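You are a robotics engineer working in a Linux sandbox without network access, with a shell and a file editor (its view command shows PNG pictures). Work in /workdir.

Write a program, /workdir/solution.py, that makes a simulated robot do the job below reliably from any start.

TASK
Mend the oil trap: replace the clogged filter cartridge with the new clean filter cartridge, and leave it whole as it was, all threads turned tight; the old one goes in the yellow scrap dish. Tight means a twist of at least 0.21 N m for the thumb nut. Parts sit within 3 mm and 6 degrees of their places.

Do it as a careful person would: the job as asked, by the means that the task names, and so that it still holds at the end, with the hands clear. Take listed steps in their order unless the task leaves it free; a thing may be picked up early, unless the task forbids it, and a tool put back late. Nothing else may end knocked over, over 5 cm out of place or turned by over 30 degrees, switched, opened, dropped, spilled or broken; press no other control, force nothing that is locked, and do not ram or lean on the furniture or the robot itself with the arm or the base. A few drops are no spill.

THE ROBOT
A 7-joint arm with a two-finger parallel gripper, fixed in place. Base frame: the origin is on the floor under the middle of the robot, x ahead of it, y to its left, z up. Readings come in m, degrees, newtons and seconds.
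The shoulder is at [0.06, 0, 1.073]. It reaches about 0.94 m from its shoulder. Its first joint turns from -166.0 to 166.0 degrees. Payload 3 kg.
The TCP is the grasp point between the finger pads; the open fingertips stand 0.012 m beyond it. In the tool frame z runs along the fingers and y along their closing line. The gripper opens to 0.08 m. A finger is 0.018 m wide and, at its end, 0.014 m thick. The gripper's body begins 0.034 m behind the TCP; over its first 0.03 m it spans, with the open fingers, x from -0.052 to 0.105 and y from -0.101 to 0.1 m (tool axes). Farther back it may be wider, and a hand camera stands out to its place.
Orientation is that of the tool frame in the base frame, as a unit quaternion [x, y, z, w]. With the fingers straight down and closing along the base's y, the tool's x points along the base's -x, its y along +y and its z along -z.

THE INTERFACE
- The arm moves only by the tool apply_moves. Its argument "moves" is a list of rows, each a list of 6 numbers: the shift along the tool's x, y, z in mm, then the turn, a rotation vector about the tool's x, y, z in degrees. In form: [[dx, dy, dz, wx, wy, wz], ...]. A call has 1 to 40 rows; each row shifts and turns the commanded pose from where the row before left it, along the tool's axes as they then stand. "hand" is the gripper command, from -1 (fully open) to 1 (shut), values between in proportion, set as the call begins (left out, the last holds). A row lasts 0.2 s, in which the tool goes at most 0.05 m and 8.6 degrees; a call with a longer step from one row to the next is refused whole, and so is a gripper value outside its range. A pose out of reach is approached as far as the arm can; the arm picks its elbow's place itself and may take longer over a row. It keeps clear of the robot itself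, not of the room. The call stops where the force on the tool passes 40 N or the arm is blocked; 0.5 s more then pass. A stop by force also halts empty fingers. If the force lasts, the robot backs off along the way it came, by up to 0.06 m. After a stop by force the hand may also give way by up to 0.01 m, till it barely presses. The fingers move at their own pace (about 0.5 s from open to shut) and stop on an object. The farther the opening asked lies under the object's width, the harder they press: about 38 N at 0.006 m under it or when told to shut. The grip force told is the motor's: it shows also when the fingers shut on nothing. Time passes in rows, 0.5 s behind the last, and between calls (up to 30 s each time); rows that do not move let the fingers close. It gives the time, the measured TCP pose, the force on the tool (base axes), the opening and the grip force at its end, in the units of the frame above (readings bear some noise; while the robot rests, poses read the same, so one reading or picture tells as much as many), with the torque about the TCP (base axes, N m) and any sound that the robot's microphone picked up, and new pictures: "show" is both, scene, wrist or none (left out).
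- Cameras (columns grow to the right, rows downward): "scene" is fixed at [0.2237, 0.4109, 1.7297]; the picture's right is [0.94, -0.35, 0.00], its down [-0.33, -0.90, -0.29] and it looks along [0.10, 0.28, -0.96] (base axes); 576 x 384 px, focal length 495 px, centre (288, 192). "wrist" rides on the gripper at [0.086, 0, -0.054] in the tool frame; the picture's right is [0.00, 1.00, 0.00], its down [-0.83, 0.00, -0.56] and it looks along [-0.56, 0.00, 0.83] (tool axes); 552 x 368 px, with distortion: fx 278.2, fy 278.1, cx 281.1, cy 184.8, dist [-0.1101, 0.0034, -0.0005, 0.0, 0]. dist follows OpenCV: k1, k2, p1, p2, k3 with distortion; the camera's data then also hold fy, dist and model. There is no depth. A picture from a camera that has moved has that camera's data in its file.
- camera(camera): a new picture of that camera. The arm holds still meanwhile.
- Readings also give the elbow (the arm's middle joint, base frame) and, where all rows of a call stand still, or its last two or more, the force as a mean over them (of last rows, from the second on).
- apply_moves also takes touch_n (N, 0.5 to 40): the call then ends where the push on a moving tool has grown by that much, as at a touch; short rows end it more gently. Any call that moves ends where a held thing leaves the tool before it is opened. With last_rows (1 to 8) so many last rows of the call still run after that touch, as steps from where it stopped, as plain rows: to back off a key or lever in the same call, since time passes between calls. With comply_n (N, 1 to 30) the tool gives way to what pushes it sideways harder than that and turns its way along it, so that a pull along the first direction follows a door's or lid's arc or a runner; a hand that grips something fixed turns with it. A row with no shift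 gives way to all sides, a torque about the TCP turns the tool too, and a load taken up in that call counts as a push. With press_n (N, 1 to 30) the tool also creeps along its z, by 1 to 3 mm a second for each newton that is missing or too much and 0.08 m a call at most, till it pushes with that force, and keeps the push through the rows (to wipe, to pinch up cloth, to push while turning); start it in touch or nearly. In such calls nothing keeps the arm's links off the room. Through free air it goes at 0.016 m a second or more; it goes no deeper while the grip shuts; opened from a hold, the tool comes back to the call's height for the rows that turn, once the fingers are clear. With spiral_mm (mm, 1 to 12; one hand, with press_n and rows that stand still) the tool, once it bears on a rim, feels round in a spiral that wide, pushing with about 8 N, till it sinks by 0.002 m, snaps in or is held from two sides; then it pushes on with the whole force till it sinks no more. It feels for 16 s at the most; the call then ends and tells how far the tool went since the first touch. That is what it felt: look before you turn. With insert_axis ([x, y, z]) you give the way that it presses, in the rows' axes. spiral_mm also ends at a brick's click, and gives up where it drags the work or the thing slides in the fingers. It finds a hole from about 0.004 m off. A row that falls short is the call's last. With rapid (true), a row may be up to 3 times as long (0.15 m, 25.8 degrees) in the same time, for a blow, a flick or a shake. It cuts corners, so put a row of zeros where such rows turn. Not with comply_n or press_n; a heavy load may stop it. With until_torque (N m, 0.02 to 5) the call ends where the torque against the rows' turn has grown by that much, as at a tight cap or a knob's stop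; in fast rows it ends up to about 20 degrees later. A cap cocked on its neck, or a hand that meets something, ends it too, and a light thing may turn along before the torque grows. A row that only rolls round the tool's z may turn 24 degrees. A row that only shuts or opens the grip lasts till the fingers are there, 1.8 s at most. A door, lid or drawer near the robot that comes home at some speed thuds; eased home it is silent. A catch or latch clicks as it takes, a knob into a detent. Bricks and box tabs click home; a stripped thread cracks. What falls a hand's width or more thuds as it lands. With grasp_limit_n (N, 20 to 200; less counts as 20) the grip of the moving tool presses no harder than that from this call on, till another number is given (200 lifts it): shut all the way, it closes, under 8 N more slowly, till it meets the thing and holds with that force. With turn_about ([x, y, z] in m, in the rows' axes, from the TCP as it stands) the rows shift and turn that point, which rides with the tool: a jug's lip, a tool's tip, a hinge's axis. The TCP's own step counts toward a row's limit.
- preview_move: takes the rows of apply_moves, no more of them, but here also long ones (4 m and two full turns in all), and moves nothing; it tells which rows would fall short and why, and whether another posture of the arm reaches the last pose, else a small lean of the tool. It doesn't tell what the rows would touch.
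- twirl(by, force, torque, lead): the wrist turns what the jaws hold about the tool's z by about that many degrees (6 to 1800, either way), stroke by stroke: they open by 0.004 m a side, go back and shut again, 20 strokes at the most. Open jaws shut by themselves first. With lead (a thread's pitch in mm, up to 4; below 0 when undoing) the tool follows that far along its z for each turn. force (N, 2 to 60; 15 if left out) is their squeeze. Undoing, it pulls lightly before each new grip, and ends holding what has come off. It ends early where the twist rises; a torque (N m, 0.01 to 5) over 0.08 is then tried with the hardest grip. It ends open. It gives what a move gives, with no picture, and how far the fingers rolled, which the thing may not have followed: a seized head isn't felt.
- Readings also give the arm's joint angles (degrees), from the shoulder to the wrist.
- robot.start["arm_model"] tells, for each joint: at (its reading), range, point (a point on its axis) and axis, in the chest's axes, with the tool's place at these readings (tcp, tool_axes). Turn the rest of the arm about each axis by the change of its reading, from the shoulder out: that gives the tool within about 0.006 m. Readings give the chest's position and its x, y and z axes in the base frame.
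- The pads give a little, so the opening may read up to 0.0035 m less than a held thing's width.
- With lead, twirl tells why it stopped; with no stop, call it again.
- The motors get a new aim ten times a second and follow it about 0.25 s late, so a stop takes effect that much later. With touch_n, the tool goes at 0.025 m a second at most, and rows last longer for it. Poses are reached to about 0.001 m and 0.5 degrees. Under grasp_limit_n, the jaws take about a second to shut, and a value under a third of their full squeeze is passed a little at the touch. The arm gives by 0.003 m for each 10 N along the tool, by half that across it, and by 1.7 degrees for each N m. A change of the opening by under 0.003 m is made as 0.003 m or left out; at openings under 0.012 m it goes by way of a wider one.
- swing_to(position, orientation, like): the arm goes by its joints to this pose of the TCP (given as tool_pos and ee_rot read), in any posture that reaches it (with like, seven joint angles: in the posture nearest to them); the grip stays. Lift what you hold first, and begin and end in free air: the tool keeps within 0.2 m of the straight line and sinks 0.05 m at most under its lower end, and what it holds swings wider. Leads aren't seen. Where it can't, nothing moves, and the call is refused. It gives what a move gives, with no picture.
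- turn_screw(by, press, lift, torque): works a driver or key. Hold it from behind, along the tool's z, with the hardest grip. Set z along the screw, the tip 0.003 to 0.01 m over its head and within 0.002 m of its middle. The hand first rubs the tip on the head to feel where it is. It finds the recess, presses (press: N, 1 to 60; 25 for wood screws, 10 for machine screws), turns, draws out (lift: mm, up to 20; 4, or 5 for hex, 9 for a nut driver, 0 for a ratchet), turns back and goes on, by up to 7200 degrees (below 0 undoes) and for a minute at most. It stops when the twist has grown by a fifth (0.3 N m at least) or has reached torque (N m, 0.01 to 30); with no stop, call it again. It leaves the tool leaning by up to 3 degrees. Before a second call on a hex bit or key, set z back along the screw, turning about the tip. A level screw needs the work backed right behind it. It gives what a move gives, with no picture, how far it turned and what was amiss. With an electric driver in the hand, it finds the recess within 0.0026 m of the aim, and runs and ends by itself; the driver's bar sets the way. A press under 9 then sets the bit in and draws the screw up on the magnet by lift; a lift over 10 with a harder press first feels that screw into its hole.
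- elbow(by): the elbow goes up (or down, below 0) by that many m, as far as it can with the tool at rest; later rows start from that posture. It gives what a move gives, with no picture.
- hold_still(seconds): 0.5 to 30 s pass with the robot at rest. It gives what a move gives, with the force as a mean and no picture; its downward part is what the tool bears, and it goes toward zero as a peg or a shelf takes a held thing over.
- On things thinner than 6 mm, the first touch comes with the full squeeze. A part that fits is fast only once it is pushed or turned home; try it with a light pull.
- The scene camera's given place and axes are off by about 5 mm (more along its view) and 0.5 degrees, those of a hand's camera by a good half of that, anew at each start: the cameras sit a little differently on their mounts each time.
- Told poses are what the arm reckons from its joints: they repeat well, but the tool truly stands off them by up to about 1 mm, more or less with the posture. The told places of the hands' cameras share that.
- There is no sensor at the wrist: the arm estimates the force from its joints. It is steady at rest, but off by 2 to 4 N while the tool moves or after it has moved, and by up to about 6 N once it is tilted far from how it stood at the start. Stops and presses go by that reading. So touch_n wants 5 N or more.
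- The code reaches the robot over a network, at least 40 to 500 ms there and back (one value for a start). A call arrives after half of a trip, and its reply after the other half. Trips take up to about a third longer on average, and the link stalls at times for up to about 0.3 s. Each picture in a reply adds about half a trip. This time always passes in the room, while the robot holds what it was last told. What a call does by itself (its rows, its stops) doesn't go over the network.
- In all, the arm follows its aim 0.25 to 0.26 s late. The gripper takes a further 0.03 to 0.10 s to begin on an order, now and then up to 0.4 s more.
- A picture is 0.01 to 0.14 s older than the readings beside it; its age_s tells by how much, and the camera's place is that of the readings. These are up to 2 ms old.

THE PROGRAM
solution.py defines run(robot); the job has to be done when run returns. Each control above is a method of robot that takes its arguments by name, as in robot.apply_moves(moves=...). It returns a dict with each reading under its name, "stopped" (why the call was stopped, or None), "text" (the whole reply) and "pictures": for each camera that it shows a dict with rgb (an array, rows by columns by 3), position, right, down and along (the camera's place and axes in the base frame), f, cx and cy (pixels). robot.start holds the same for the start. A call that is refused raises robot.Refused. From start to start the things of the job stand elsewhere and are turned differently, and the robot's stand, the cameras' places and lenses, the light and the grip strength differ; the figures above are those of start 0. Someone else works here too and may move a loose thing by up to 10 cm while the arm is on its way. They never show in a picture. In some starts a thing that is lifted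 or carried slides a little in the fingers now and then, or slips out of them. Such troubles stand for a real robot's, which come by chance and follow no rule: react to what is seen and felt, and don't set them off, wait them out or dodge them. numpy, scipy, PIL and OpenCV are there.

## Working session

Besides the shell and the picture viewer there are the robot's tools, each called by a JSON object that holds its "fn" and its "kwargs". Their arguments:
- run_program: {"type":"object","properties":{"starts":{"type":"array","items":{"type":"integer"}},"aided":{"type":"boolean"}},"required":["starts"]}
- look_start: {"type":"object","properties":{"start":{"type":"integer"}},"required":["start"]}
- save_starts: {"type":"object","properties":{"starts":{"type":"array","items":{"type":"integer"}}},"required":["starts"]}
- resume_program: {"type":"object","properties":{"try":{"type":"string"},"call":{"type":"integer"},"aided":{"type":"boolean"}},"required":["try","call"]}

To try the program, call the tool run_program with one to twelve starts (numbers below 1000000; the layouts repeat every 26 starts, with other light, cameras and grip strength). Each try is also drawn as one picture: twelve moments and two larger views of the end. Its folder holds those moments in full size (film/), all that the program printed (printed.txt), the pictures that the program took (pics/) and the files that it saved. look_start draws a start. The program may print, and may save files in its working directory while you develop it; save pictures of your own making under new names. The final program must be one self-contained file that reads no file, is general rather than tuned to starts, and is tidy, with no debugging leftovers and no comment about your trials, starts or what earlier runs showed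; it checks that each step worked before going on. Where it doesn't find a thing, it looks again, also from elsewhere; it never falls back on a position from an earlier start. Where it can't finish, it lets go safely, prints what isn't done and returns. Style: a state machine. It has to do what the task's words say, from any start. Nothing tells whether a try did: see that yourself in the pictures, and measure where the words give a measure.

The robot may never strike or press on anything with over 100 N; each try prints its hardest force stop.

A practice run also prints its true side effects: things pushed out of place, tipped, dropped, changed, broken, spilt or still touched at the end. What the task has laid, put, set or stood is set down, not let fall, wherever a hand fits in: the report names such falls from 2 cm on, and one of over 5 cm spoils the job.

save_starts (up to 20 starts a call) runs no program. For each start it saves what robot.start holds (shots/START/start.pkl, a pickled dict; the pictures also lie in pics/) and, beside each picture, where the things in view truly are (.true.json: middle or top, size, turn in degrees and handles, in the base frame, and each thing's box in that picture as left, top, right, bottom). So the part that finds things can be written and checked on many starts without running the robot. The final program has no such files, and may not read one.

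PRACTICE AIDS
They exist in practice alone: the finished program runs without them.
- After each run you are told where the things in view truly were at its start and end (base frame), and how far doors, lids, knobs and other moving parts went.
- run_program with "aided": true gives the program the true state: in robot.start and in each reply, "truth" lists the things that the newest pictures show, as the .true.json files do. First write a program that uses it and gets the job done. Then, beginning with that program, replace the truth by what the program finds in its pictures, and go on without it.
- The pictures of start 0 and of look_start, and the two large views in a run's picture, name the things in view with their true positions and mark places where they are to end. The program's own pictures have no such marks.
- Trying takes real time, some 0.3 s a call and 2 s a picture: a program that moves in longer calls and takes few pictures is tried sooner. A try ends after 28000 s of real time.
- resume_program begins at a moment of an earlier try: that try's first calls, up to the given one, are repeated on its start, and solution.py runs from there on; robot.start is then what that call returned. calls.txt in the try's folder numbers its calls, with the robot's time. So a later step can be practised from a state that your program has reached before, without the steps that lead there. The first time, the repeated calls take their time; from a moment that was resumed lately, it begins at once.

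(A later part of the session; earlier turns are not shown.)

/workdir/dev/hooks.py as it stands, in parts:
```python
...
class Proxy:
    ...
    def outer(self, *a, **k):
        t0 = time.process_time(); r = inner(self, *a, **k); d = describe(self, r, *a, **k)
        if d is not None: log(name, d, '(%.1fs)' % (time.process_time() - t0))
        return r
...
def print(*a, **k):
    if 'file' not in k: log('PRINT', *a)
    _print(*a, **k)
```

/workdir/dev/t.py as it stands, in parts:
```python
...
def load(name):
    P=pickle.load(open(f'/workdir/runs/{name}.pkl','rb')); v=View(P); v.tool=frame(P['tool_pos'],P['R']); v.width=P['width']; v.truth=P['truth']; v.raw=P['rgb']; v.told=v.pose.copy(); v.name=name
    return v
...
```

```bash
cd /workdir && python3 -c "
from PIL import Image
ims=[Image.open('runs/030_start18/pics/'+n).convert('RGB') for n in ['000_scene.png','000_wrist.png','003_wrist.png','006_wrist.png']]
W=Image.new('RGB',(1152,768))
for i,im in enumerate(ims): W.paste(im,((i%2)*576,(i//2)*384))
W.save('/tmp/a.png')"; cat runs/030_start18/printed.txt | cut -c1-220; cat runs/029_start18/printed.txt | cut -c1-220
```

```text
rolled [73.8, -29.1, 45.0, 133.7, 21.6, 69.1, -183.2] [ -25.  -83. 1377.] []
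pitched [76.4, -33.6, 44.1, 138.6, 25.6, 57.0, -184.5] [ -25. -109. 1369.] ["rm can: row 2 (row 2: the arm would meet the robot's body; short by 0.006 m and "]
pitched [76.4, -33.6, 44.1, 138.7, 25.5, 57.0, -184.5] [ -25. -109. 1369.] ["rm can: row 1 (row 1: the arm would meet the robot's body; short by 0.012 m and "]
rolled [67.1, -32.6, 50.1, 133.2, 26.1, 71.1, 42.8] [ -47.  -91. 1368.] []
elbow [69.4, -31.2, 48.4, 133.4, 24.5, 70.2, 44.6] [ -39.  -88. 1372.] ['rm can: row 1']
rolled [73.7, -29.1, 45.2, 133.6, 21.6, 69.3, -43.4] [ -25.  -82. 1377.] []
elbow [73.6, -29.1, 45.2, 133.6, 21.6, 69.3, -42.9] [ -25.  -82. 1377.] ['rm can: row 1']
elbow [73.6, -29.0, 45.2, 133.6, 21.6, 69.3, -42.9] [ -25.  -82. 1377.] ['rm can: row 1']
refused
go failed [-6.6, -84.1, 73.3, 122.3, 75.9, 100.7, -40.4] [-241.  114. 1129.] ["rm can: row 1 (row 1: the arm would meet the robot's body; short by 0.01 m and 2"]
(0.48, 110, 1.01) [13.0, -83.1, 72.7, 129.8, 73.6, 98.6, -49.1] [-261.    7. 1135.] []
failed [3.8, -96.3, 68.0, 133.6, 79.2, 110.1, -52.0] [-262.   55. 1069.] ["rm can: row 1 (row 1: the arm would meet the robot's body; short by 0.01 m and 1"]
```

View /tmp/a.png

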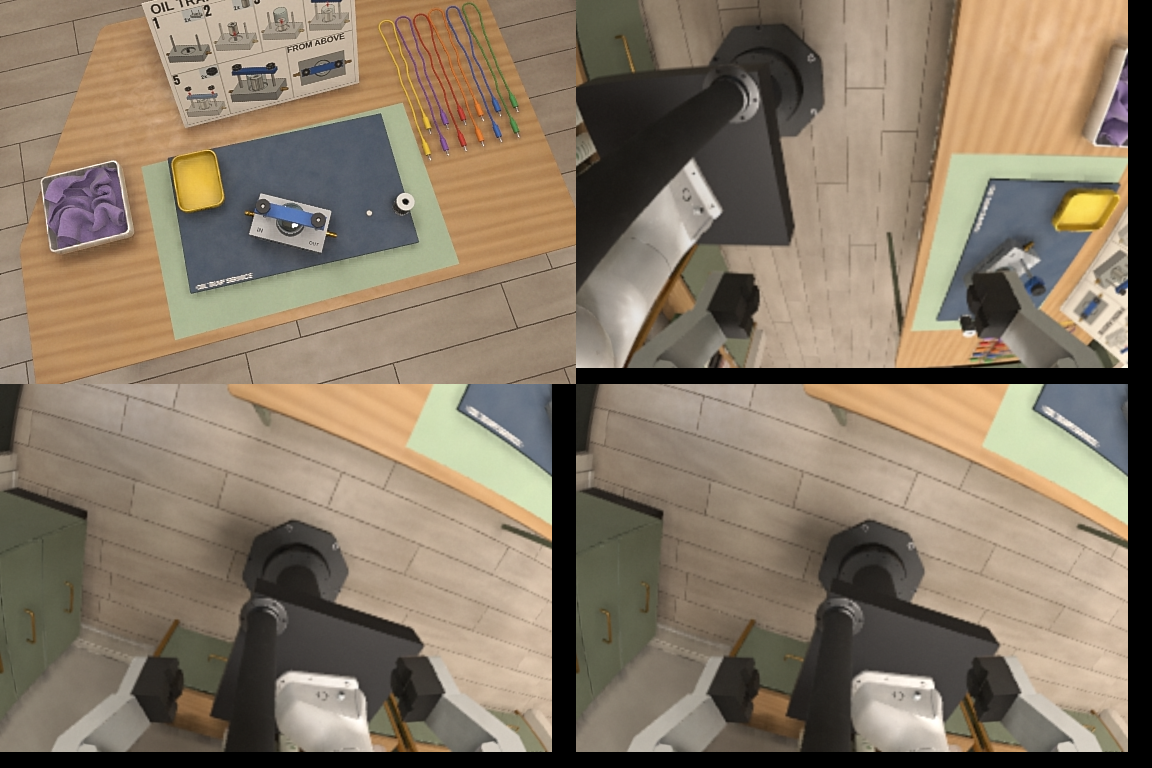

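```bash
cd /workdir && cat src/h_hand.py
```

```text
# -------------------------------------------------------------- the handling

CLEAR_HEIGHT = BOARD_TOP + 0.14  # what travels above this passes over everything on the board
LOOKOUT_HEIGHT = BOARD_TOP + 0.27
GUARD_FORCE, TOUCH_FORCE, RUBBING_FORCE = 11, 7, 10
SPIRAL_RADIUS = 0.004
WIDTH_TOLERANCE, REST_TOLERANCE, HOME_TOLERANCE = 0.005, 0.005, 0.0025


class Handling:
    """Picks things up, sets them down and seats them; it looks before each of these and checks after it."""

    def __init__(self, robot):
        self.arm, self.bench = Arm(robot), Bench()
        self.eyes = Eyes(robot, self.arm, self.bench)

    @property
    def held(self):
        return next((thing for thing in self.bench.things if thing.holder is self.arm), None)

    def grasps(self, thing):
        return abs(self.arm.width - thing.width) < WIDTH_TOLERANCE

    def check_hold(self):
        if self.held and not self.grasps(self.held):
            raise Trouble(f"the {self.held.name} has slipped out of the fingers")

    def hover(self, tool, height=CLEAR_HEIGHT):
        """The pose, raised where needed so that the hand and what it holds are above a height."""
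        lowest = underside(hand_shape(FULL_OPENING), tool)
        if self.held:
            lowest = min(lowest, underside(self.held.shape, tool @ self.held.local))
        return raised(tool, max(0.0, height - lowest))

    def travel(self, goal):
        """Goes straight up until all is clear, and then to a pose that is just as clear."""
        clear = self.hover(self.arm.aim)
        self.arm.go(*[clear] * (not close_by(clear, self.arm.aim)), goal)
        self.check_hold()

    def withdraw(self, height=CLEAR_HEIGHT):
        """Goes straight up with care, from wherever the hand has come to be."""
        self.arm.aim = self.arm.pose
        self.arm.feel(self.hover(self.arm.aim, height), 2 * GUARD_FORCE)

    def straighten(self):
        """Brings the arm into its plain posture, well above the things."""
        self.withdraw(LOOKOUT_HEIGHT)
        if close_by(self.hover(self.arm.pose, LOOKOUT_HEIGHT), self.arm.pose, 0.03):
            self.arm.straighten(self.bench.board.middle)

    def descend(self, goal):
        """Moves over a pose, and comes straight down to it with care."""
        self.arm.go(raised(goal, self.arm.aim[2, 3] - goal[2, 3]))
        touched = self.arm.feel(goal, GUARD_FORCE)
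        self.check_hold()
        if touched:
            raise Trouble("something is in the way of the hand")

    def lookout(self, point, roll):
        """A high pose of the tool from which the hand's camera sees all round a point."""
        axes = tool_axes(azimuth(point) + roll)
        return drawn_in(self.hover(frame(point + 0.09 * axes[:, 0], axes), LOOKOUT_HEIGHT))

    def seek(self, thing):
        """Looks for a thing from above, first where it was and then all over the board and round it."""
        tiles = carry(self.bench.board.pose, [(x, y, 0) for x in (0, 0.25, -0.25) for y in (-0.11, 0.08)])
        views = [(point, 0) for point in tiles]
        if thing.pose is not None:
            views = [(thing.middle, roll) for roll in (0, 110, -80)] + views
        best = FOUND
        for point, roll in views:
            self.travel(self.lookout(point, roll))
            best = self.eyes.spot(self.eyes.view(), thing, point, 0.15, best) or best
            if best >= SURE:
                break
        if best == FOUND:
            raise Trouble(f"the {thing.name} is not to be found")

    def reach_round(self, thing, grips):
        """Brings the open fingers round a thing, with the first of the grips; follows it if it has been moved."""
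        sighted = thing.holder or thing
        self.arm.fingers(thing.opening)
        for _ in range(4):
            grip = next(iter(grips()), None)
            if grip is None:
                raise Trouble(f"the hand cannot get at the {thing.name}")
            offset = carry(inverse(thing.pose), grip[:3, 3])[0] * (not thing.shape.round)
            self.travel(drawn_in(self.hover(grip)))
            if not self.eyes.spot(self.eyes.view(), sighted):
                self.seek(sighted)
            elif close_by(self.bench.grip_like(thing, grip, offset), grip):
                grip = self.bench.grip_like(thing, grip, offset)
                self.descend(grip)
                if thing.holder is None and thing is not self.bench.trap and not thing.shape.glass:
                    self.eyes.spot(self.eyes.view(), thing, least=SURE)
                if close_by(self.bench.grip_like(thing, grip, offset), grip, 0.005):
                    return
        raise Trouble(f"the {thing.name} does not stay where it is seen")

    def clasp(self, thing):
        """Shuts the fingers on a thing, which that brings between their middles."""
        self.arm.fingers(0, thing.squeeze)
        if not self.grasps(thing):
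            self.arm.fingers(thing.opening)
            raise Trouble(f"the fingers have missed the {thing.name}")
        thing.put(thing.pose, self.arm)
        thing.local[1, 3] -= carry(thing.local, thing.shape.middle)[1]
        thing.fallen = False

    def pick(self, thing, grips=None):
        """Takes a thing up, unless it is in the hand already; a part is drawn off the trap with care."""
        if self.held is thing:
            return
        mounted = thing.holder is self.bench.trap
        self.reach_round(thing, grips or (lambda: self.bench.grips(thing)))
        self.clasp(thing)
        if mounted and self.arm.feel(raised(self.arm.aim, 0.03), GUARD_FORCE + 2):
            raise Trouble(f"the {thing.name} does not come off")

    def line_up(self, thing, goals, target=None):
        """Carries a held thing over the first of the goals that it can be brought to, and sees it and the target
        in one picture. Gives the goal and the tool's pose for it."""
        for _ in range(4):
            ways = ((goal, tool) for goal in goals()
                    for tool in self.bench.holds(thing, thing.local, goal, roll_of(self.arm.pose))[:1])
            goal, tool = next(ways, (None, None))
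            if goal is None:
                raise Trouble(f"the {thing.name} cannot be brought to its place as it is held")
            self.travel(drawn_in(self.hover(tool)))
            goal = self.aim_anew(thing, goal, target)
            if goal is None:
                self.seek(target)
            elif close_by(self.bench.hold_like(thing, goal, tool), tool):
                return goal, self.bench.hold_like(thing, goal, tool)
        raise Trouble(f"the {thing.name} cannot be lined up with its place")

    def aim_anew(self, thing, goal, target):
        """Sees how a thing is held, and gives the goal as the target now stands; None if that does not show."""
        view = self.eyes.view()
        self.eyes.see_held(view, thing)
        if target is None:
            return goal
        local = inverse(target.pose) @ goal
        return target.pose @ local if self.eyes.spot(view, target) else None

    def lower(self, thing, goal, tool):
        """Lowers a held thing until it touches, or clearly below the goal; gives how far above the goal it is."""
        self.arm.go(raised(tool, self.arm.aim[2, 3] - tool[2, 3]))
        self.arm.feel(raised(tool, -0.009), TOUCH_FORCE, slow=0.017)
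        self.check_hold()
        return (thing.pose - goal)[2, 3]

    def let_go(self, thing, pose, holder=None):
        """Opens the fingers, rises, and sees that the thing has stayed behind."""
        in_hand = thing.local
        self.arm.fingers(thing.opening)
        thing.put(pose, holder)
        self.travel(self.hover(self.arm.aim))
        view = self.eyes.view()
        if holder is None and self.eyes.spot(view, thing) \
                or holder and self.eyes.spot(view, holder) and self.eyes.see_seated(view, thing):
            return
        self.arm.fingers(0, thing.squeeze)
        if self.grasps(thing):
            thing.holder, thing.local = self.arm, in_hand
            raise Trouble(f"the {thing.name} has stuck to a finger")
        self.arm.fingers(thing.opening)
        self.seek(holder or thing)

    def set_down(self, thing, goals, target=None):
        """Sets a held thing down at a goal; glass may touch early, having slid in the fingers unseen."""
        goal, tool = self.line_up(thing, goals, target)
        if not -REST_TOLERANCE < self.lower(thing, goal, tool) < REST_TOLERANCE + 0.015 * thing.shape.glass:
            self.bench.blocked.append((thing.shape, goal))
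            raise Trouble(f"the {thing.name} does not come to rest at its place")
        self.let_go(thing, goal)

    def park(self, thing, lying=False):
        self.set_down(thing, lambda: self.bench.parking(thing, lying))

    def carry_low(self, thing, place, grips):
        """Carries a thing straight to a place, just above the board."""
        arm = self.arm
        self.pick(thing, grips)
        tool = place @ inverse(thing.pose) @ arm.pose
        arm.send(arm.rows_through([raised(arm.aim, 0.013), raised(tool, 0.013)], 0.008))
        self.check_hold()
        arm.send(rows_between(arm.aim, raised(arm.aim, -0.013), 0.002))
        self.let_go(thing, upright(*thing.pose[:2, 3], place[2, 3], bearing(thing.pose[:3, 0])))

    def shift(self, thing):
        """Moves a thing to a better place; a lying one is stood up there if the grip allows it."""
        bench = self.bench
        if thing is bench.bar and thing.holder is None and next(bench.grips(thing), None) is None:
            grip, place = bench.way_out(thing)
            local = inverse(thing.pose) @ grip
            return self.carry_low(thing, place, lambda: bench.roomiest(thing, [thing.pose @ local]))
        self.pick(thing, lambda: thing.lying and bench.standing_grips(thing) or bench.grips(thing))
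        self.park(thing, lying=thing.shape.round and next(bench.parking(thing), None) is None)

    def fetch(self, thing, goals):
        """Takes a thing with a grip that can bring it to one of the goals, if need be by way of free places."""
        def serves(held):
            return any(self.bench.holds(thing, held, goal) for goal in goals())

        def grips():
            return (grip for grip in self.bench.grips(thing) if serves(inverse(grip) @ thing.pose))

        for _ in range(3):
            if serves(thing.local) if self.held is thing else next(grips(), None) is not None:
                break
            self.shift(thing)
        self.pick(thing, grips)

    def trace(self, thing):
        """Finds a thing that has slipped out of the fingers: back on the trap, or lying about."""
        trap, last = self.bench.trap, thing.pose
        thing.put(upright(*thing.middle[:2], BOARD_TOP, bearing(last[:3, 0])))
        thing.fallen = thing is not trap
        self.arm.fingers(thing.opening)
        self.travel(self.hover(self.arm.aim))
        if thing.seat is not None and length((trap.pose @ thing.seat - last)[:2, 3]) < 0.03:
            fallen = thing.pose
            thing.put(raised(trap.pose @ thing.seat, THREAD_LENGTH * (thing.shape is NUT)), trap)
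            view = self.eyes.view()
            if self.eyes.spot(view, trap) and self.eyes.see_seated(view, thing):
                return
            thing.put(fallen)
        self.seek(thing)

    def put_down_here(self, thing):
        """Lowers what the hand holds until something bears it, and lets go of it there."""
        depth = underside(thing.shape, thing.pose) - BOARD_TOP + 0.02
        if not self.arm.feel(raised(self.arm.aim, -depth), TOUCH_FORCE, slow=0.03):
            raise Trouble(f"nothing bears the {thing.name}")
        thing.put(thing.pose)
        self.arm.fingers(thing.opening)

    def rub_home(self, part, goal):
        """Presses a part that has met a rim, and rubs it round in a widening spiral; tells whether it sank home."""
        start, angles = self.arm.aim, np.arange(0, 1441, 36)
        path = [frame(SPIRAL_RADIUS * angle / angles[-1] * turn("z", angle)[:, 0]) @ start for angle in angles]
        rows = [row_between(*pair) for pair in zip(path, path[1:])]
        for first in range(0, len(rows), 4):
            self.arm.send(rows[first:first + 4], press_n=RUBBING_FORCE, insert_axis=(-start[2, :3]).tolist())
            self.check_hold()
            if (part.pose - goal)[2, 3] < HOME_TOLERANCE:
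                self.arm.send([STILL] * 2, press_n=RUBBING_FORCE / 2, insert_axis=(-start[2, :3]).tolist())
                return True
        return False

    def seat(self, part, entry, rest=0.0, push=0):
        """Puts a part on the trap. Above its seat, it first meets the trap at entry and comes to lie at rest."""
        trap = self.bench.trap

        def goals():
            return [raised(trap.pose @ part.seat, rest)]

        if part.holder is trap:
            return
        self.fetch(part, goals)
        goal, tool = self.line_up(part, goals, trap)
        self.descend(raised(tool, entry - rest + 0.01))
        goal = self.aim_anew(part, goal, trap)
        if goal is None or not close_by(self.bench.hold_like(part, goal, tool), tool):
            raise Trouble(f"the {part.name} is no longer over its seat")
        height = self.lower(part, goal, self.bench.hold_like(part, goal, tool))
        if height < -REST_TOLERANCE or height > HOME_TOLERANCE and not self.rub_home(part, goal):
            self.withdraw()
            self.park(part)
            raise Trouble(f"the {part.name} has not gone home, and is to be gripped afresh")
        if push:
            self.arm.feel(raised(self.arm.aim, -0.012), push - TOUCH_FORCE, slow=0.012)
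        self.let_go(part, goal, trap)
```

```bash
cd /workdir && cat src/j_job.py src/i_nuts.py
```

```text
# ------------------------------------------------------------------- the job

STUD_REACH = 0.797  # the upright hand can turn a nut up to this far from the shoulder
ATTEMPTS = 5  # at each step


class State(Enum):
    SURVEY = "find the things"
    CALIBRATE = "measure the trap"
    READY_CARTRIDGE = "stand the clean cartridge within reach"
    BRING_TRAP_NEAR = "bring the trap within reach"
    UNDO_NUTS = "take off the thumb nuts"
    LIFT_BAR = "take off the clamp bar"
    LIFT_BOWL = "take off the bowl"
    SCRAP_CLOGGED = "put the clogged cartridge in the scrap dish"
    FIT_CLEAN = "fit the clean cartridge"
    FIT_BOWL = "fit the bowl"
    FIT_BAR = "fit the clamp bar"
    FIT_NUTS = "screw on the thumb nuts"
    TIGHTEN = "tighten the thumb nuts"
    PUT_TRAP_BACK = "put the trap back"
    INSPECT = "check the work"
    RECOVER = "recover"
    GIVE_UP = "give up"
    DONE = "done"


STEPS = list(State)[:list(State).index(State.RECOVER)]


class Job:
    """The state machine. Each state has a method of its name, which gives the next state."""

    def __init__(self, robot):
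        self.robot, self.handling = robot, Handling(robot)
        self.arm, self.bench, self.eyes = self.handling.arm, self.handling.bench, self.handling.eyes
        self.threads = Threads(self.handling)
        self.state = self.step = State.SURVEY
        self.failures = dict.fromkeys(STEPS, 0)
        self.trap_home = None

    def advance(self):
        if self.state in STEPS:
            self.step = self.state
        try:
            self.state = getattr(self, self.state.name.lower())()
        except (Trouble, self.robot.Refused) as trouble:
            print(f"Trying to {self.step.value}: {trouble}.")
            self.failures[self.step] += 1
            self.state = State.RECOVER if self.failures[self.step] < ATTEMPTS else State.GIVE_UP

    def survey(self):
        bench, eyes = self.bench, self.eyes
        self.arm.note(self.robot.hold_still(seconds=0.5))
        self.arm.aim = start = self.arm.pose
        for swing in (0, 25, -25):
            if swing:
                axes = tool_axes(azimuth(start[:3, 3]) + swing)
                self.arm.go(frame(SHOULDER - 0.4 * axes[:, 0], axes))
            view = eyes.view("scene")
            if bench.board.pose is not None or eyes.find_board(view):
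                for thing in (bench.trap, bench.dish, bench.clean):
                    if thing.pose is None:
                        eyes.spot(view, thing, bench.board.middle, 0.4)
            if all(thing.pose is not None for thing in bench.things):
                break
        if bench.board.pose is None:
            raise Trouble("the board is not to be found")
        if bench.trap.pose is None:
            self.handling.seek(bench.trap)
        return State.CALIBRATE

    def calibrate(self):
        trap, looks = self.bench.trap, []
        from_scene = trap.pose
        self.arm.fingers(FULL_OPENING)
        with suppress(self.robot.Refused):
            self.handling.straighten()
        for roll in (-60, 60, 175):
            self.handling.travel(drawn_in(frame((*trap.middle[:2], BOARD_TOP + 0.172),
                                                tool_axes(azimuth(trap.middle) + roll))))
            view = self.eyes.view()
            if not self.eyes.spot(view, trap):
                self.handling.seek(trap)
                raise Trouble("the trap is not where it was")
            looks.append((view, trap.pose))
        if not self.eyes.calibrate(looks):
            raise Trouble("the views of the trap do not agree")
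        shift = (trap.pose - from_scene)[:3, 3] * (1, 1, 0)
        if length(shift) < 0.025:
            self.eyes.align_scene(shift)
        for thing in (self.bench.dish, self.bench.clean):
            if thing.pose is None:
                self.handling.seek(thing)
        return State.READY_CARTRIDGE

    def ready_cartridge(self):
        for _ in range(4):
            if self.handling.held is None and self.bench.handy(self.bench.clean):
                return State.BRING_TRAP_NEAR
            self.handling.shift(self.bench.clean)
        raise Trouble("the clean cartridge does not come to stand")

    def carry_trap(self, place):
        """Carries the whole trap by its bar."""
        trap = self.bench.trap
        self.handling.carry_low(trap, place, lambda: (grip for grip in self.bench.grips(trap)
                                                      if in_reach(place @ inverse(trap.pose) @ grip)))

    def bring_trap_near(self):
        bench = self.bench
        if self.trap_home is None:
            self.trap_home = bench.trap.pose
        if bench.stud_reach(bench.trap.pose) > STUD_REACH:
            self.carry_trap(bench.trap_place())
        if bench.stud_reach(bench.trap.pose) > STUD_REACH:
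            raise Trouble("a thumb nut is still out of reach")
        return State.UNDO_NUTS

    def undo_nuts(self):
        for nut in self.bench.nuts:
            if nut.holder is self.bench.trap:
                self.threads.undo(nut)
            if nut.holder is self.arm:
                self.handling.park(nut)
        return State.LIFT_BAR

    def take_off(self, part):
        if part.holder is not None:
            self.handling.pick(part)
            self.handling.park(part)

    def lift_bar(self):
        self.take_off(self.bench.bar)
        self.bench.bar.outlined = False
        return State.LIFT_BOWL

    def lift_bowl(self):
        self.take_off(self.bench.bowl)
        return State.SCRAP_CLOGGED

    def scrapped(self):
        bench = self.bench
        return bench.clogged.holder is None and bench.inside(bench.dish, bench.clogged.middle) > 0.015

    def scrap_clogged(self):
        bench = self.bench
        if not self.scrapped():
            self.handling.fetch(bench.clogged, bench.dish_places)
            self.handling.set_down(bench.clogged, bench.dish_places, bench.dish)
        if not self.scrapped():
            raise Trouble("the clogged cartridge is not in the dish")
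        return State.FIT_CLEAN

    def fit_clean(self):
        self.handling.seat(self.bench.clean, entry=0.018, push=20)
        return State.FIT_BOWL

    def fit_bowl(self):
        self.handling.seat(self.bench.bowl, entry=BLOCK_TOP - RECESS_FLOOR)
        return State.FIT_BAR

    def fit_bar(self):
        self.handling.seat(self.bench.bar, entry=STUD_TOP - BAR_SEAT)
        return State.FIT_NUTS

    def fit_nuts(self):
        for nut in self.bench.nuts[::-1]:
            self.handling.seat(nut, entry=STUD_TOP - NUT_SEAT, rest=THREAD_LENGTH)
            if height_of(nut) > 0.0005:
                self.threads.run_down(nut, 0.00025)
        return State.TIGHTEN

    def tighten(self):
        for nut in (*self.bench.nuts, self.bench.nuts[0]):
            self.threads.tighten(nut)
        return State.PUT_TRAP_BACK

    def put_trap_back(self):
        trap = self.bench.trap
        if not close_by(trap.pose, self.trap_home, 0.01, 6) and self.bench.way_is_free(trap, self.trap_home):
            self.carry_trap(self.trap_home)
        return State.INSPECT

    def inspect(self):
        bench, handling = self.bench, self.handling
        for thing in (bench.dish, bench.clogged):
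            handling.seek(thing)
        if not self.scrapped():
            self.step = State.SCRAP_CLOGGED
            raise Trouble("the clogged cartridge is no longer in the dish")
        handling.seek(bench.trap)
        view = self.eyes.view()
        for part in (bench.bar, *bench.nuts):
            if not self.eyes.see_seated(view, part):
                raise Trouble(f"the {part.name} does not show in its place")
        print("The oil trap is mended, and the clogged cartridge is in the scrap dish.")
        return State.DONE

    def recover(self):
        """Takes stock after a mishap, and goes back to the step that it came in."""
        handling, held = self.handling, self.handling.held
        self.arm.aim = self.arm.pose
        if held and not handling.grasps(held):
            handling.trace(held)
        elif held is self.bench.trap:
            handling.put_down_here(held)
        if self.arm.cramped:
            handling.straighten()
        handling.withdraw()
        return self.step

    def give_up(self):
        """Sets down what the hand holds, draws the hand back, and tells what is left to do."""
        handling, held = self.handling, self.handling.held
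        self.arm.aim = self.arm.pose
        for set_down in [handling.shift] * 2 * (held is not self.bench.trap) + [handling.put_down_here]:
            with suppress(Trouble, self.robot.Refused):
                if handling.held and handling.grasps(held):
                    set_down(held)
        with suppress(self.robot.Refused):
            if not (handling.held and handling.grasps(held)):
                self.arm.fingers(max(self.arm.width, self.bench.nuts[0].opening))
            handling.withdraw(LOOKOUT_HEIGHT)
        print("Not done:", "; ".join(step.value for step in STEPS[STEPS.index(self.step):]) + ".")
        return State.DONE


def run(robot):
    job = Job(robot)
    while job.state is not State.DONE:
        job.advance()


# ------------------------------------------------------------------ the nuts

STROKE_ROLLS = (-75, 165)  # a stroke turns the hand from one of these rolls to the other
STROKE = STROKE_ROLLS[1] - STROKE_ROLLS[0]
TIGHTENING_TORQUES = (0.3, 0.3, 0.3, 0.27, 0.27, 0.24)  # N m, all above the 0.21 asked for; less if the fingers slip


def height_of(nut):
    """How far above its seat a nut is on its stud."""
    return (nut.local - nut.seat)[2, 3]


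class Threads:
    """Turns the thumb nuts stroke by stroke, and follows their height with the hand's camera."""

    def __init__(self, handling):
        self.handling = handling
        self.arm, self.bench, self.eyes = handling.arm, handling.bench, handling.eyes
        self.seats_gauged = set()
        self.centred = True  # whether the last stroke ran true

    def reach_round(self, nut, roll):
        self.handling.reach_round(nut, lambda: [self.bench.grip(nut, azimuth(nut.middle) + roll, 0)])

    def swing(self, nut, roll):
        """Opens the fingers and turns them round the nut."""
        self.arm.fingers(nut.width + 0.012, then=self.arm.rolling(roll - self.arm.roll))

    def gauge(self, nut, rolls):
        """Measures a nut from both ends of a stroke, and centres the fingers on it."""
        looks = []
        for roll in rolls:
            self.swing(nut, roll)
            looks.append((self.eyes.view(), self.eyes.blockers(nut)))
        pose = self.eyes.gauge(looks, nut)
        if pose is None:
            raise Trouble(f"the {nut.name} does not show on its stud")
        shift = (pose - nut.pose)[:3, 3]
        self.bench.trap.put(frame(shift * (1, 1, 0)) @ self.bench.trap.pose)
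        nut.local = raised(nut.local, shift[2])
        if nut.name not in self.seats_gauged:
            self.seats_gauged.add(nut.name)
            nut.seat = nut.local
        self.arm.go(self.bench.grip_like(nut, self.arm.aim))

    def stroke(self, nut, degrees, press=0.0):
        """Grips the nut and turns it, anticlockwise from above, along its thread."""
        rise, push = degrees / 360 * THREAD_PITCH, [[0.0, 0.0, 1000 * press, 0.0, 0.0, 0.0]] * bool(press)
        free = self.arm.fingers(0, then=push + self.arm.rolling(degrees, rise) + list(np.negative(push).tolist()))
        if not free or not self.handling.grasps(nut):
            self.arm.fingers(nut.opening)
            raise Trouble(f"the {nut.name} does not turn")
        nut.local = raised(nut.local, rise)
        self.centred = length((self.arm.pose - self.arm.aim)[:2, 3]) < 0.002

    def comes_off(self, nut):
        """Pulls lightly at the gripped nut."""
        start, height = self.arm.aim, self.arm.pose[2, 3]
        self.arm.send(rows_between(start, raised(start, 0.003), 0.002))
        if self.arm.pose[2, 3] - height > 0.0022:
            return True
        self.arm.send(rows_between(self.arm.aim, start, 0.002))
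        return False

    def undo(self, nut):
        """Turns a nut off its stud and ends with it in the hand."""
        self.reach_round(nut, STROKE_ROLLS[1])
        for count in range(18):
            if count % 3 and self.centred:
                self.swing(nut, STROKE_ROLLS[0])
            else:
                self.gauge(nut, STROKE_ROLLS[::-1])
            self.stroke(nut, STROKE)
            in_hand = inverse(self.arm.pose) @ nut.pose
            if height_of(nut) > THREAD_LENGTH and self.comes_off(nut):
                nut.holder, nut.local = self.arm, in_hand
                return
        self.arm.fingers(nut.opening)
        raise Trouble(f"the {nut.name} does not come off its thread")

    def run_down(self, nut, height):
        """Turns a nut down its stud to a height above its seat; it is pressed until the thread has taken."""
        self.reach_round(nut, STROKE_ROLLS[0])
        taken = False
        for count in range(24):
            if count % 3 and self.centred and taken:
                self.swing(nut, STROKE_ROLLS[1])
            else:
                self.gauge(nut, STROKE_ROLLS)
                taken = height_of(nut) < THREAD_LENGTH - THREAD_PITCH / 2
            degrees = (height_of(nut) - height) / THREAD_PITCH * 360
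            if degrees > 20:
                self.stroke(nut, -min(degrees, STROKE), 0.0 if taken else 0.0015)
            if degrees <= STROKE:
                return self.arm.fingers(nut.opening)
        self.arm.fingers(nut.opening)
        raise Trouble(f"the {nut.name} does not go down its thread")

    def tighten(self, nut):
        """Turns a nut on until the wrist feels the torque."""
        self.reach_round(nut, STROKE_ROLLS[0])
        for torque in TIGHTENING_TORQUES:
            self.gauge(nut, STROKE_ROLLS)
            reply = self.arm.robot.twirl(by=180, lead=1000 * THREAD_PITCH, torque=torque, force=15)
            self.arm.note(reply)
            self.arm.aim = self.arm.pose
            if "rose to the torque" in reply["text"] and height_of(nut) < 2 * THREAD_PITCH:
                nut.local = nut.seat
                return self.swing(nut, np.clip(self.arm.roll, *STROKE_ROLLS))
        self.swing(nut, 0)
        raise Trouble(f"the {nut.name} has not come tight")
```

```bash
cd /workdir && cat src/g_eyes.py src/d_find.py
```

```text
# ------------------------------------------------------------------ the eyes

SURROUNDINGS = Solid(0, 0, (0.39, 0.21), at=(0, -0.025))  # where things are looked for, in the board's frame
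SEARCH_STEP = 2.5  # px between the poses that a search tries
WIDE_STEP = 0.004  # the least distance between them in a wide search
SURE, FOUND = 0.85, 0.6  # shares of a shape's crisp support: no need to look further; enough to go by


class Eyes:
    """Finds the things in the cameras' pictures and notes their poses."""

    def __init__(self, robot, arm, bench):
        self.robot, self.arm, self.bench = robot, arm, bench
        self.corrections = {"scene": np.eye(4), "wrist": np.eye(4)}  # of the cameras' told places
        self.depth_doubt = 0.006  # of the hand's camera, until it is calibrated

    def view(self, camera="wrist"):
        view = View(self.robot.camera(camera=camera)["pictures"][camera])
        view.pose = view.pose @ self.corrections[camera]
        return view

    def blockers(self, thing):
        """What may stand between a camera and a thing: the fingers and the other things."""
        return [(Shape(finger_solids(self.arm.width)), self.arm.pose), *self.bench.others(thing)]

    def best(self, view, thing, poses, spread, axes=np.eye(3), wary=False):
        """Support, as a share of a crisp one, and pose of the best fit that begins at one of the poses."""
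        fits, shape = [(0.0, None)], self.bench.whole(thing)
        for pose in poses:
            yaws = not shape.round or lean(pose) > 45
            support, pose = settle(view, shape, pose, np.multiply(spread, (1, 1, 1, 1, 1, yaws)), axes,
                                   self.blockers(thing))
            if wary and thing.shape in (CLEAN, CLOGGED):
                support *= view.stands_out(shape, inverse(view.pose) @ pose[None])[0] ** 2
            fits.append((support, pose))
        support, pose = max(fits, key=lambda pair: pair[0])
        return support / shape.crisp, pose

    def find_board(self, view):
        ray = view.pose[:3, 2]
        centre = view.pose[:3, 3] + ray * (BOARD_TOP - view.pose[2, 3]) / ray[2]
        rough = likeliest(view, BOARD, posed(grid(centre, 0.6, 0.02), yawed(range(0, 180, 6))), 5, 0.07, False)
        poses = [pose for near in rough for pose in likeliest(
            view, BOARD, posed(grid(near[:3, 3], 0.04, 0.004), yawed(range(-10, 11), near[:3, :3])), 1)]
        support, pose = self.best(view, self.bench.board, poses, (0.01, 0.01, 0, 0, 0, 3))
        if support >= FOUND:
            self.bench.board.put(pose if pose[:3, 1] @ (pose[:3, 3] - SHOULDER) > 0 else pose @ upright(0, 0, 0, 180))
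            self.bench.mat_views.append(view)
        return support >= FOUND

    def stances(self, view, thing, centre, step, swing):
        """For each way in which a thing can rest: its attitudes, and how high its middle then is."""
        shape = thing.shape
        if not shape.round:
            turns = np.arange(-swing, swing, np.degrees(step / shape.span))
            return [(yawed(turns, np.eye(3) if thing.pose is None else turn("z", bearing(thing.pose[:3, 0]))),
                     shape.middle[2])]
        stances = [([np.eye(3)], shape.middle[2])]
        if shape in (CLEAN, CLOGGED):
            turns = bearing(view.pose[:3, 3] - centre) + np.arange(-90, 90, np.degrees(step / shape.middle[2]))
            stances.append((yawed(turns, LYING), shape.span))
        return stances

    def search(self, view, thing, centre, reach, swing=90):
        """Support and pose of the best match for a thing at rest within reach of a point."""
        bench, shape, wide = self.bench, self.bench.whole(thing), reach > 0.05
        fine = SEARCH_STEP * length(view.pose[:3, 3] - centre) / view.focal[0]
        step = max(fine, WIDE_STEP * wide)
        points = grid(centre, reach, step)
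        points[:, 2] = bench.floor(points, thing)
        points = points[SURROUNDINGS.beside(carry(inverse(bench.board.pose), points)) < 0]
        others = [other for other in bench.things if other.pose is not None and other is not bench.dish
                  and other.holder is not self.arm and not other.is_part_of(thing)]
        for other in others * (thing is not bench.trap):
            middles, eye = (carry(inverse(other.pose), point) for point in (points + shape.middle, view.pose[:3, 3]))
            points = points[(other.shape.distance(middles) > 0.005) & ~(other.shape.hides(middles, eye) & wide)]
        doubt = self.depth_doubt * (fine < 0.003)
        points = np.vstack([points + UP * height for height in {-doubt * (not wide), 0, doubt * (not wide)}])
        coarse = view.shrunk(fine / step)
        poses = [pose for attitudes, height in self.stances(view, thing, centre, step, swing)
                 for pose in likeliest(coarse, shape, posed(points + UP * height, attitudes) @ frame(-shape.middle),
                                       *((12, shape.span / 4) if wide else (4,)))
                 if all(gap(shape, pose, other.shape, other.pose) > -0.004 for other in others)]
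        return self.best(view, thing, poses, (0.005, 0.005, doubt, 0, 0, 5), wary=wide)

    def spot(self, view, thing, centre=None, reach=0.13, least=FOUND):
        """Looks for a thing where it was and, unless it is plainly there, round about; gives the support, or 0."""
        fits = [(0.0, None)]
        if thing.pose is not None:
            starts = [frame(shift) @ thing.pose for shift in grid(0, 0.003 * thing.shape.glass, 0.002)]
            fits.append(self.best(view, thing, starts, (0.003, 0.003, self.depth_doubt, 0, 0, 2)))
            if fits[-1][0] < SURE or self.depth_doubt:
                fits.append(self.search(view, thing, thing.middle, 0.02, 8))
        if max(support for support, _ in fits) < (FOUND if thing.shape.glass else SURE):
            fits.append(self.search(view, thing, thing.middle if centre is None else centre, reach))
        support, pose = max(fits, key=lambda pair: pair[0])
        if support < least:
            return 0.0
        thing.put(self.same_way(thing, pose))
        return support

    def same_way(self, thing, pose):
        """Of a lying cartridge's two like ends, the top is the one it was, or the one it fell outward with."""
        if lean(pose) < 45:
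            return pose
        known = thing.pose is not None and thing.lying
        top = thing.pose[:3, 2] if known else pose[:3, 3] - self.bench.board.pose[:3, 3]
        return pose if pose[:3, 2] @ top > 0 else pose @ frame(2 * thing.shape.middle, turn("x", 180))

    def see_held(self, view, thing):
        """Notes how a thing sits in the fingers, where it may have slid or swung."""
        tool, spread = self.arm.pose, (0.0015, 0.0005, 0.0015, 0.3, 1.0, 0.3)
        if thing.shape.glass:
            return True
        support, pose = self.best(view, thing, [thing.pose], spread, tool[:3, :3])
        shifts = np.array(list(product(np.arange(-0.012, 0.0121, 0.001), [0], np.arange(-0.006, 0.018, 0.001))))
        slid = tool @ posed(shifts, [turn("y", angle) for angle in range(-40, 41, 2)]) @ thing.local
        slid_support, slid_pose = self.best(view, thing, likeliest(view, thing.shape, slid, 3), spread, tool[:3, :3])
        if slid_support > support + 0.08:
            support, pose = slid_support, slid_pose
        if support >= FOUND:
            thing.put(pose, self.arm)
        return support >= FOUND

    def see_seated(self, view, part):
        """Whether a part shows where it is thought to sit on the trap."""
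        support, pose = self.best(view, part, [part.pose], (0.001, 0.001, 0.001, 0, 0, 1))
        return support >= FOUND and close_by(pose, part.pose, 0.003)

    def gauge(self, looks, nut):
        """Where a nut is on its stud, from views on different sides of it; None if it does not show."""
        def placed(view):
            return lambda x: inverse(view.pose) @ frame(x) @ nut.pose

        sightings = [Sighting(view, NUT, placed(view), [(shape, inverse(view.pose) @ pose) for shape, pose in blockers])
                     for view, blockers in looks]
        fits = []
        for start in 0.0025 * np.vstack([np.zeros(3), np.eye(3), -np.eye(3)]):
            shift = fit(sightings, [0.003] * 3, (6, 4, 2, 2), start)
            fits.append((np.mean([sighting.support(shift) for sighting in sightings]), shift))
        support, shift = max(fits, key=lambda pair: pair[0])
        return frame(shift) @ nut.pose if support >= FOUND * NUT.crisp else None

    def calibrate(self, looks):
        """Finds how the hand's camera really sits, from views of the trap and where each of them puts it."""
        trap = self.bench.trap
        slopes = np.vstack([np.hstack([-view.pose[:3, :3], np.eye(3)[:, :2]]) for view, _ in looks])
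        rough = np.linalg.lstsq(slopes, np.concatenate([pose[:3, 3] - UP * BOARD_TOP for _, pose in looks]), None)[0]
        start = upright(*rough[3:], BOARD_TOP, bearing(trap.pose[:3, 0]))

        def block(x):
            return start @ upright(x[6], x[7], 0, x[8])

        def placed(view):
            return lambda x: inverse(view.pose @ nudge(x[:6])) @ block(x)

        sightings = [Sighting(view, self.bench.whole(trap), placed(view)) for view, _ in looks]
        x = fit(sightings, [0.005] * 3 + [0.3] * 3 + [0.003, 0.003, 2], (8, 6, 4, 3, 2, 2), np.r_[rough[:3], [0] * 6])
        if min(sighting.support(x) for sighting in sightings) < FOUND * BASE.crisp:
            return False
        self.corrections["wrist"] = self.corrections["wrist"] @ nudge(x[:6])
        self.depth_doubt = 0.0
        trap.put(block(x))
        for view, _ in looks:
            view.pose = view.pose @ nudge(x[:6])
            self.bench.mat_views.append(view)
        return True

    def align_scene(self, shift):
        """Moves the scene camera, and what it has found, by its error."""
        view = self.bench.mat_views[0]
        self.corrections["scene"] = self.corrections["scene"] @ frame(view.pose[:3, :3].T @ shift)
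        view.pose = frame(shift) @ view.pose
        for thing in (self.bench.board, self.bench.dish, self.bench.clean):
            if thing.pose is not None:
                thing.put(frame(shift) @ thing.pose)


def spun(poses, degrees):
    """The poses, each turned about its own z by its angle."""
    turns = np.tile(np.eye(4), (len(poses), 1, 1))
    turns[:, :3, :3] = Rotation.from_rotvec(np.outer(degrees, UP), degrees=True).as_matrix()
    return poses @ turns


def grid(centre, reach, step):
    """Points on a level disc."""
    line = step * np.arange(-(reach // step), reach // step + 1)
    shifts = np.stack(np.meshgrid(line, line, 0), -1).reshape(-1, 3)
    return centre + shifts[length(shifts) <= reach]


def posed(points, attitudes):
    """Poses at each of the points in each of the attitudes."""
    poses = np.tile(np.eye(4), (len(points), len(attitudes), 1, 1))
    poses[:, :, :3, :3], poses[:, :, :3, 3] = attitudes, points[:, None]
    return poses.reshape(-1, 4, 4)


def yawed(angles, axes=np.eye(3)):
    return [turn("z", angle) @ axes for angle in angles]


def likeliest(view, shape, poses, count=5, spacing=0.005, outlined=True):
    """Those of the poses at which the picture looks most like the shape, no two of them close together."""
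    seen = inverse(view.pose) @ poses
    shown = view.covers(view.pixels(carry_all(seen, shape.middle[None])[:, 0]), 0)
    poses, seen = poses[shown], seen[shown]
    if not len(poses):
        return []
    eyes = -np.einsum("nji,nj->ni", seen[:, :3, :3], seen[:, :3, 3])
    eye = np.median(eyes, 0)
    if shape.round:
        seen = spun(seen, bearing(eyes.T))
        eye = np.array([np.median(length(eyes[:, :2])), 0, eye[2]])
    score = np.ones(len(poses))
    if shape.paint:
        pixels = view.pixels(carry_all(seen, shape.spots))
        score = view.sample(pixels, view.painted(shape.paint)).sum(1) \
            / np.maximum(view.covers(pixels, 0).sum(1), 0.8 * len(shape.spots))
    if outlined:
        kept = np.argsort(-score)[:max(1, np.sum(score > 0.6 * score.max()))]
        points, ways = (part[::max(1, len(part) // 70)] for part in shape.edges(eye))
        poses, score = poses[kept], score[kept] * np.concatenate([
            view.likeness(carry_all(some, points), carry_all(some, ways) - some[:, None, :3, 3])
            for some in np.array_split(seen[kept], len(kept) // 5000 + 1)])
    found = []
    while len(found) < count and score.max() > 0:
        found.append(poses[score.argmax()])
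        score[length(poses[:, :3, 3] - found[-1][:3, 3]) < spacing] = 0
    return found


def settle(view, shape, pose, spread, axes=np.eye(3), blockers=(), reaches=(5, 3, 2)):
    """Support and pose of a shape's best fit near a pose; it may shift along and turn about the axes by spread."""
    pivot = frame(carry(pose, shape.middle), axes)
    into, rest = inverse(view.pose), inverse(pivot) @ pose
    sighting = Sighting(view, shape, lambda x: into @ pivot @ nudge(x) @ rest,
                        [(other, into @ place) for other, place in blockers])
    x = fit([sighting], np.maximum(spread, 1e-7), reaches)
    return sighting.support(x), pivot @ nudge(x) @ rest
```

```bash
cd /workdir && cat runs/030_start18/pics/000_wrist.json | head -c 900; echo; cat runs/030_start18/pics/003_wrist.json | head -c 900; echo; python3 - <<'E'
import json,numpy as np,cv2
def ray(n,px):
    d=json.load(open('runs/030_start18/pics/'+n+'.json'))
    K=np.array([[d.get('fx',d['f']),0,d['cx']],[0,d.get('fy',d['f']),d['cy']],[0,0,1]])
    u=cv2.undistortPoints(np.array([[px]],float),K,np.array(d['dist']))[0,0]
    r=u[0]*np.array(d['right'])+u[1]*np.array(d['down'])+np.array(d['along'])
    return np.array(d['position']),r/np.linalg.norm(r)
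def tri(a,b):
    A=0;B=0
    for p,r in (a,b):
        M=np.eye(3)-np.outer(r,r);A=A+M;B=B+M@p
    x=np.linalg.solve(A,B);return x,[np.linalg.norm((np.eye(3)-np.outer(r,r))@(x-p)) for p,r in(a,b)]
print(tri(ray('000_wrist',(157,93)),ray('003_wrist',(262,236))))
print(tri(ray('000_wrist',(190,78)),ray('003_wrist',(295,195))))
E
ls shots | head -50 | tr '\n' ' '
```

```text
{"position": [-0.2784, 0.3624, 1.16], "right": [0.0022, 1.0, -0.0004], "down": [0.8257, -0.0016, 0.5641], "along": [0.5641, -0.0016, -0.8257], "f": 278.2, "cx": 281.1, "cy": 184.8, "fy": 278.1, "dist": [-0.1101, 0.0034, -0.0005, 0.0, 0], "model": "radial", "age_s": 0.109}
{"position": [-0.2268, 0.4435, 1.1852], "right": [0.9407, 0.3395, -0.0006], "down": [0.3138, -0.8686, 0.3835], "along": [0.1296, -0.3609, -0.9236], "f": 278.2, "cx": 281.1, "cy": 184.8, "fy": 278.1, "dist": [-0.1101, 0.0034, -0.0005, 0.0, 0], "model": "radial", "age_s": 0.089}
(array([-0.17100993,  0.18711897,  0.78004903]), [np.float64(0.003204395711762182), np.float64(0.003204395711762135)])
(array([-0.05294221,  0.06305535,  0.24952025]), [np.float64(0.019729577993852228), np.float64(0.01972957799385227)])
0 1 10 1004 104 11 12 13 14 15 16 17 18 19 2 20 21 22 23 24 25 26 3 30 37 4 43 46 5 5017 52 6 7 777777 78 8 9 90001 
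```

```bash
cd /workdir && ls runs/029_start18/film runs/030_start18/film; cat runs/029_start18/calls.txt | cut -c1-200 | head -40; sed -n '/^def run(robot)/,$p' runs/029_start18/solution.py | tail -40
```

```text
runs/029_start18/film:
00_0s.png
01_0s.png
02_5s.png
03_5s.png
04_5s.png
05_5s.png
06_11s.png
07_11s.png
08_11s.png
09_11s.png
10_14s.png
11_14s.png

runs/030_start18/film:
00_0s.png
01_0s.png
02_0s.png
03_5s.png
04_5s.png
05_5s.png
06_5s.png
07_5s.png
08_5s.png
09_5s.png
10_5s.png
11_5s.png
1 1.2 s apply_moves
2 2.1 s elbow
3 3.6 s apply_moves
4 4.5 s elbow
5 5.4 s elbow
6 9.1 s apply_moves
7 9.9 s apply_moves
8 11.3 s apply_moves
9 13.0 s apply_moves
10 13.8 s apply_moves
    install(); Dev.truth = robot.start.get('truth', []); t0 = time.time()
    job = Dev.job = Job(Proxy(robot)); mats = 0
    if RESUME and robot.start['time_s'] > 0:
        s = pickle.load(open(RESUME, 'rb')); restore(job, s, os.path.dirname(RESUME)); Dev.n = s['n']
    try:
        while job.state is not State.DONE and job.state.name != STOP:
            log('=====', job.state.name); pickle.dump(snapshot(job), open(f'st_{Dev.n:03d}_{job.state.name}.pkl', 'wb'))
            if len(job.bench.mat_views) != mats:
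                mats = len(job.bench.mat_views); pickle.dump([(v.picture, v.pose) for v in job.bench.mat_views], open('mat.pkl', 'wb'))
            job.advance()
    except Exception:
        print(traceback.format_exc()[-900:]); log(traceback.format_exc())
    print(f'calls {Dev.n} sim {Dev.t:.0f}s real {time.time() - t0:.0f}s cpu {time.process_time():.0f}s')
_print = print
def print(*a, **k):
    if 'file' not in k: log('PRINT', *a)
    _print(*a, **k)

RESUME=None
STOP=None

def run(robot):
    arm = Arm(robot)
    def st(tag): _print(tag, arm.reading['joint angles'], (np.array(arm.reading['elbow'])*1e3).round(), [l[40:120] for l in arm.reading['text'].split('\n') if 'reach' in l or 'stopped' in l])
    def up(by): arm.note(robot.elbow(by=by)); arm.aim = arm.pose; st('elbow')
    def swing(r, az, z, roll, like):
        try:
            arm.note(robot.swing_to(position=(SHOULDER * (1, 1, 0) + r * turn('z', az)[:, 0] + z * UP).tolist(), orientation=Rotation.from_matrix(tool_axes(az + roll)).as_quat().tolist(), **({'like': like} if like else {}))); st(('swing', r, az, z, roll, like)); arm.aim = arm.pose; return True
        except robot.Refused as e: _print('refused')
    arm.send(arm.rolling(60)); st('rolled')
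    up(0.2)
    arm.send(arm.rolling(90)); st('rolled')
    up(0.2); up(0.2)
    swing(0.52, 80, 1.073, 0, [80, -5, 0, 125, 0, 60, 0])
    try:
        arm.go(frame((0.241, 0.7, 0.9), tool_axes(15))); st('go')
    except Trouble as e: st('go failed')
    for r, az, z in ((0.48, 110, 1.01), (0.48, 60, 1.01), (0.7, 80, 0.88), (0.4, 115, 0.88), (0.4, 60, 0.88), (0.7, 80, 0.88), (0.36, 115, 1.01), (0.7, 60, 0.88)):
        try: arm.go(frame(SHOULDER * (1, 1, 0) + r * turn('z', az)[:, 0] + z * UP, tool_axes(az))); st((r, az, z))
        except Trouble as e: st('failed'); break
```

View /workdir/runs/029_start18/film.png

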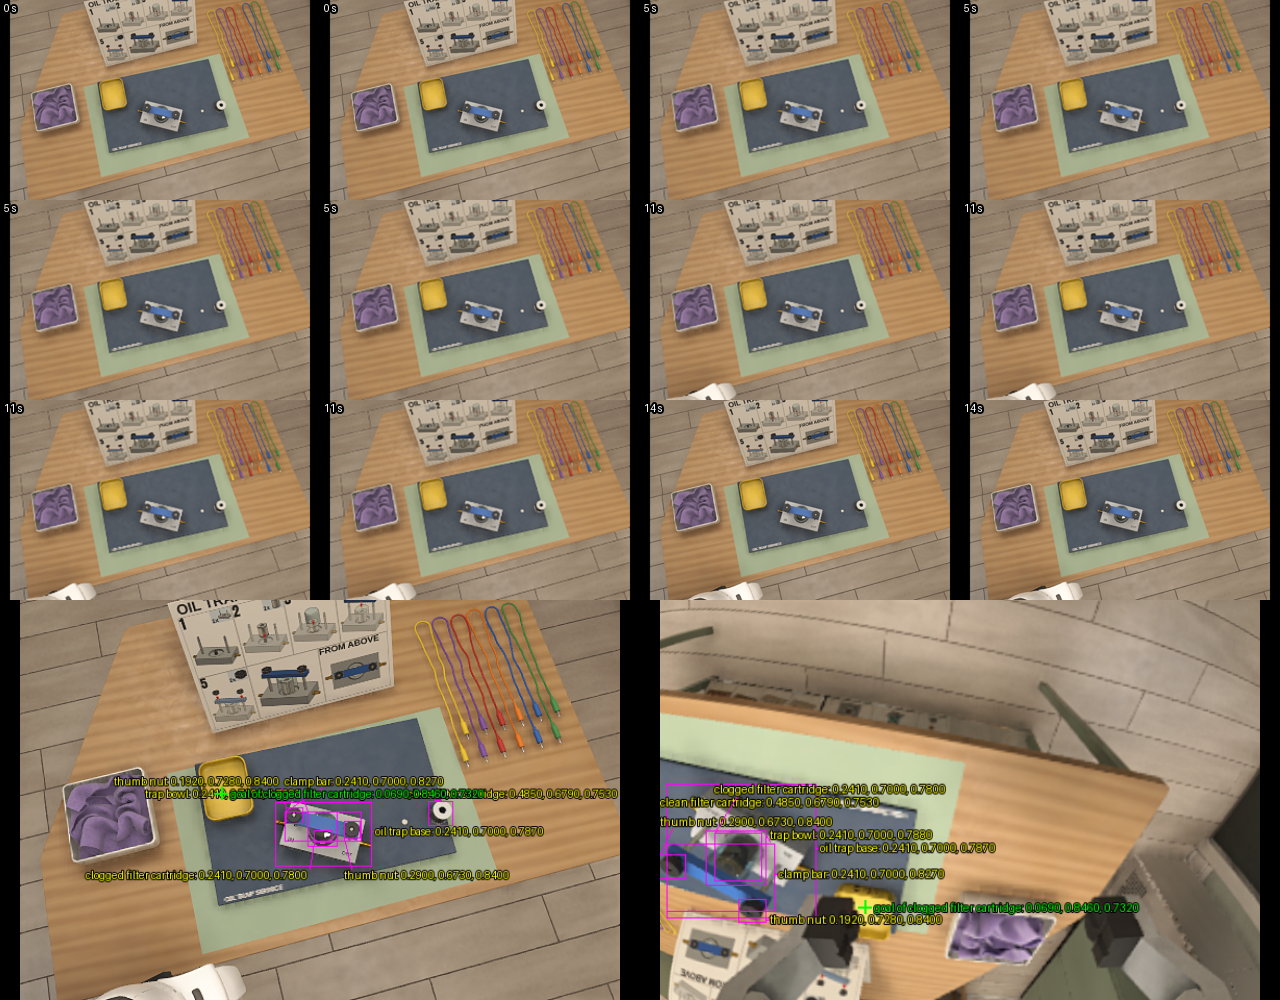

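```bash
cd /workdir && python3 -c "
from PIL import Image
import numpy as np
ims=[Image.open('runs/030_start18/pics/'+n).convert('RGB') for n in ['000_wrist.png','003_wrist.png']]
W=Image.new('RGB',(1200,600))
g=lambda im: Image.fromarray((255*(np.asarray(im)/255.)**0.5).astype('uint8'))
W.paste(g(ims[0]).crop((0,20,300,320)).resize((600,600),Image.LANCZOS),(0,0))
W.paste(g(ims[1]).crop((170,168,370,368)).resize((600,600),Image.LANCZOS),(600,0))
W.save('/tmp/a.png')"; python3 - <<'E'
import pickle,numpy as np
s=pickle.load(open('/workdir/shots/18/start.pkl','rb'))
print({k:v for k,v in s.items() if k not in('pictures','text')})
E
```

```text
{'stopped': None, 'time_s': 0.0, 'tool_pos': [-0.1924, 0.3625, 1.1062], 'ee_rot': [0.0, 1.0, 0.001, 0.0], 'wrist_force': [-0.2, 0.0, 0.0], 'moment': [-0.01, -0.02, 0.0], 'width': 0.0801, 'grip_force': 0.2, 'joint angles': [55.1, -42.4, 57.9, 132.1, 35.9, 76.7, 95.3], 'elbow': [-0.101, -0.108, 1.3362], 'chest position': [-0.0, -0.0, 1.0728], 'chest axes': [[1.0, 0.0, 0.0], [0.0, 1.0, 0.0], [0.0, 0.0, 1.0]], 'arm_model': {'at': [55.07, -42.43, 57.86, 132.13, 35.9, 76.72, 95.26], 'range': [[-164.0, 164.0], [-99.0, 99.0], [-164.0, 164.0], [6.0, 174.0], [-164.0, 164.0], [-33.0, 179.0], [-209.0, 119.0]], 'point': [[0.06, 0.0, 0.0], [0.06, 0.0, 0.0], [-0.0621, -0.1748, 0.2332], [-0.1008, -0.1083, 0.2628], [-0.1846, 0.2748, 0.24], [-0.1846, 0.2748, 0.24], [-0.1926, 0.3625, 0.1331]], 'axis': [[0.0, 0.0, 1.0], [-0.8198, 0.5726, 0.0], [-0.3864, -0.5532, 0.738], [-0.794, -0.2077, -0.5714], [-0.089, 0.9694, -0.2289], [-0.9958, -0.0915, -0.0006], [0.0005, 0.001, -1.0]], 'slides': [False, False, False, False, False, False, False], 'tcp': [-0.1925, 0.3626, 0.0331], 'tool_axes': [[-1.0, 0.0002, -0.0005], [0.0002, 1.0, 0.001], [0.0005, 0.001, -1.0]]}}
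```

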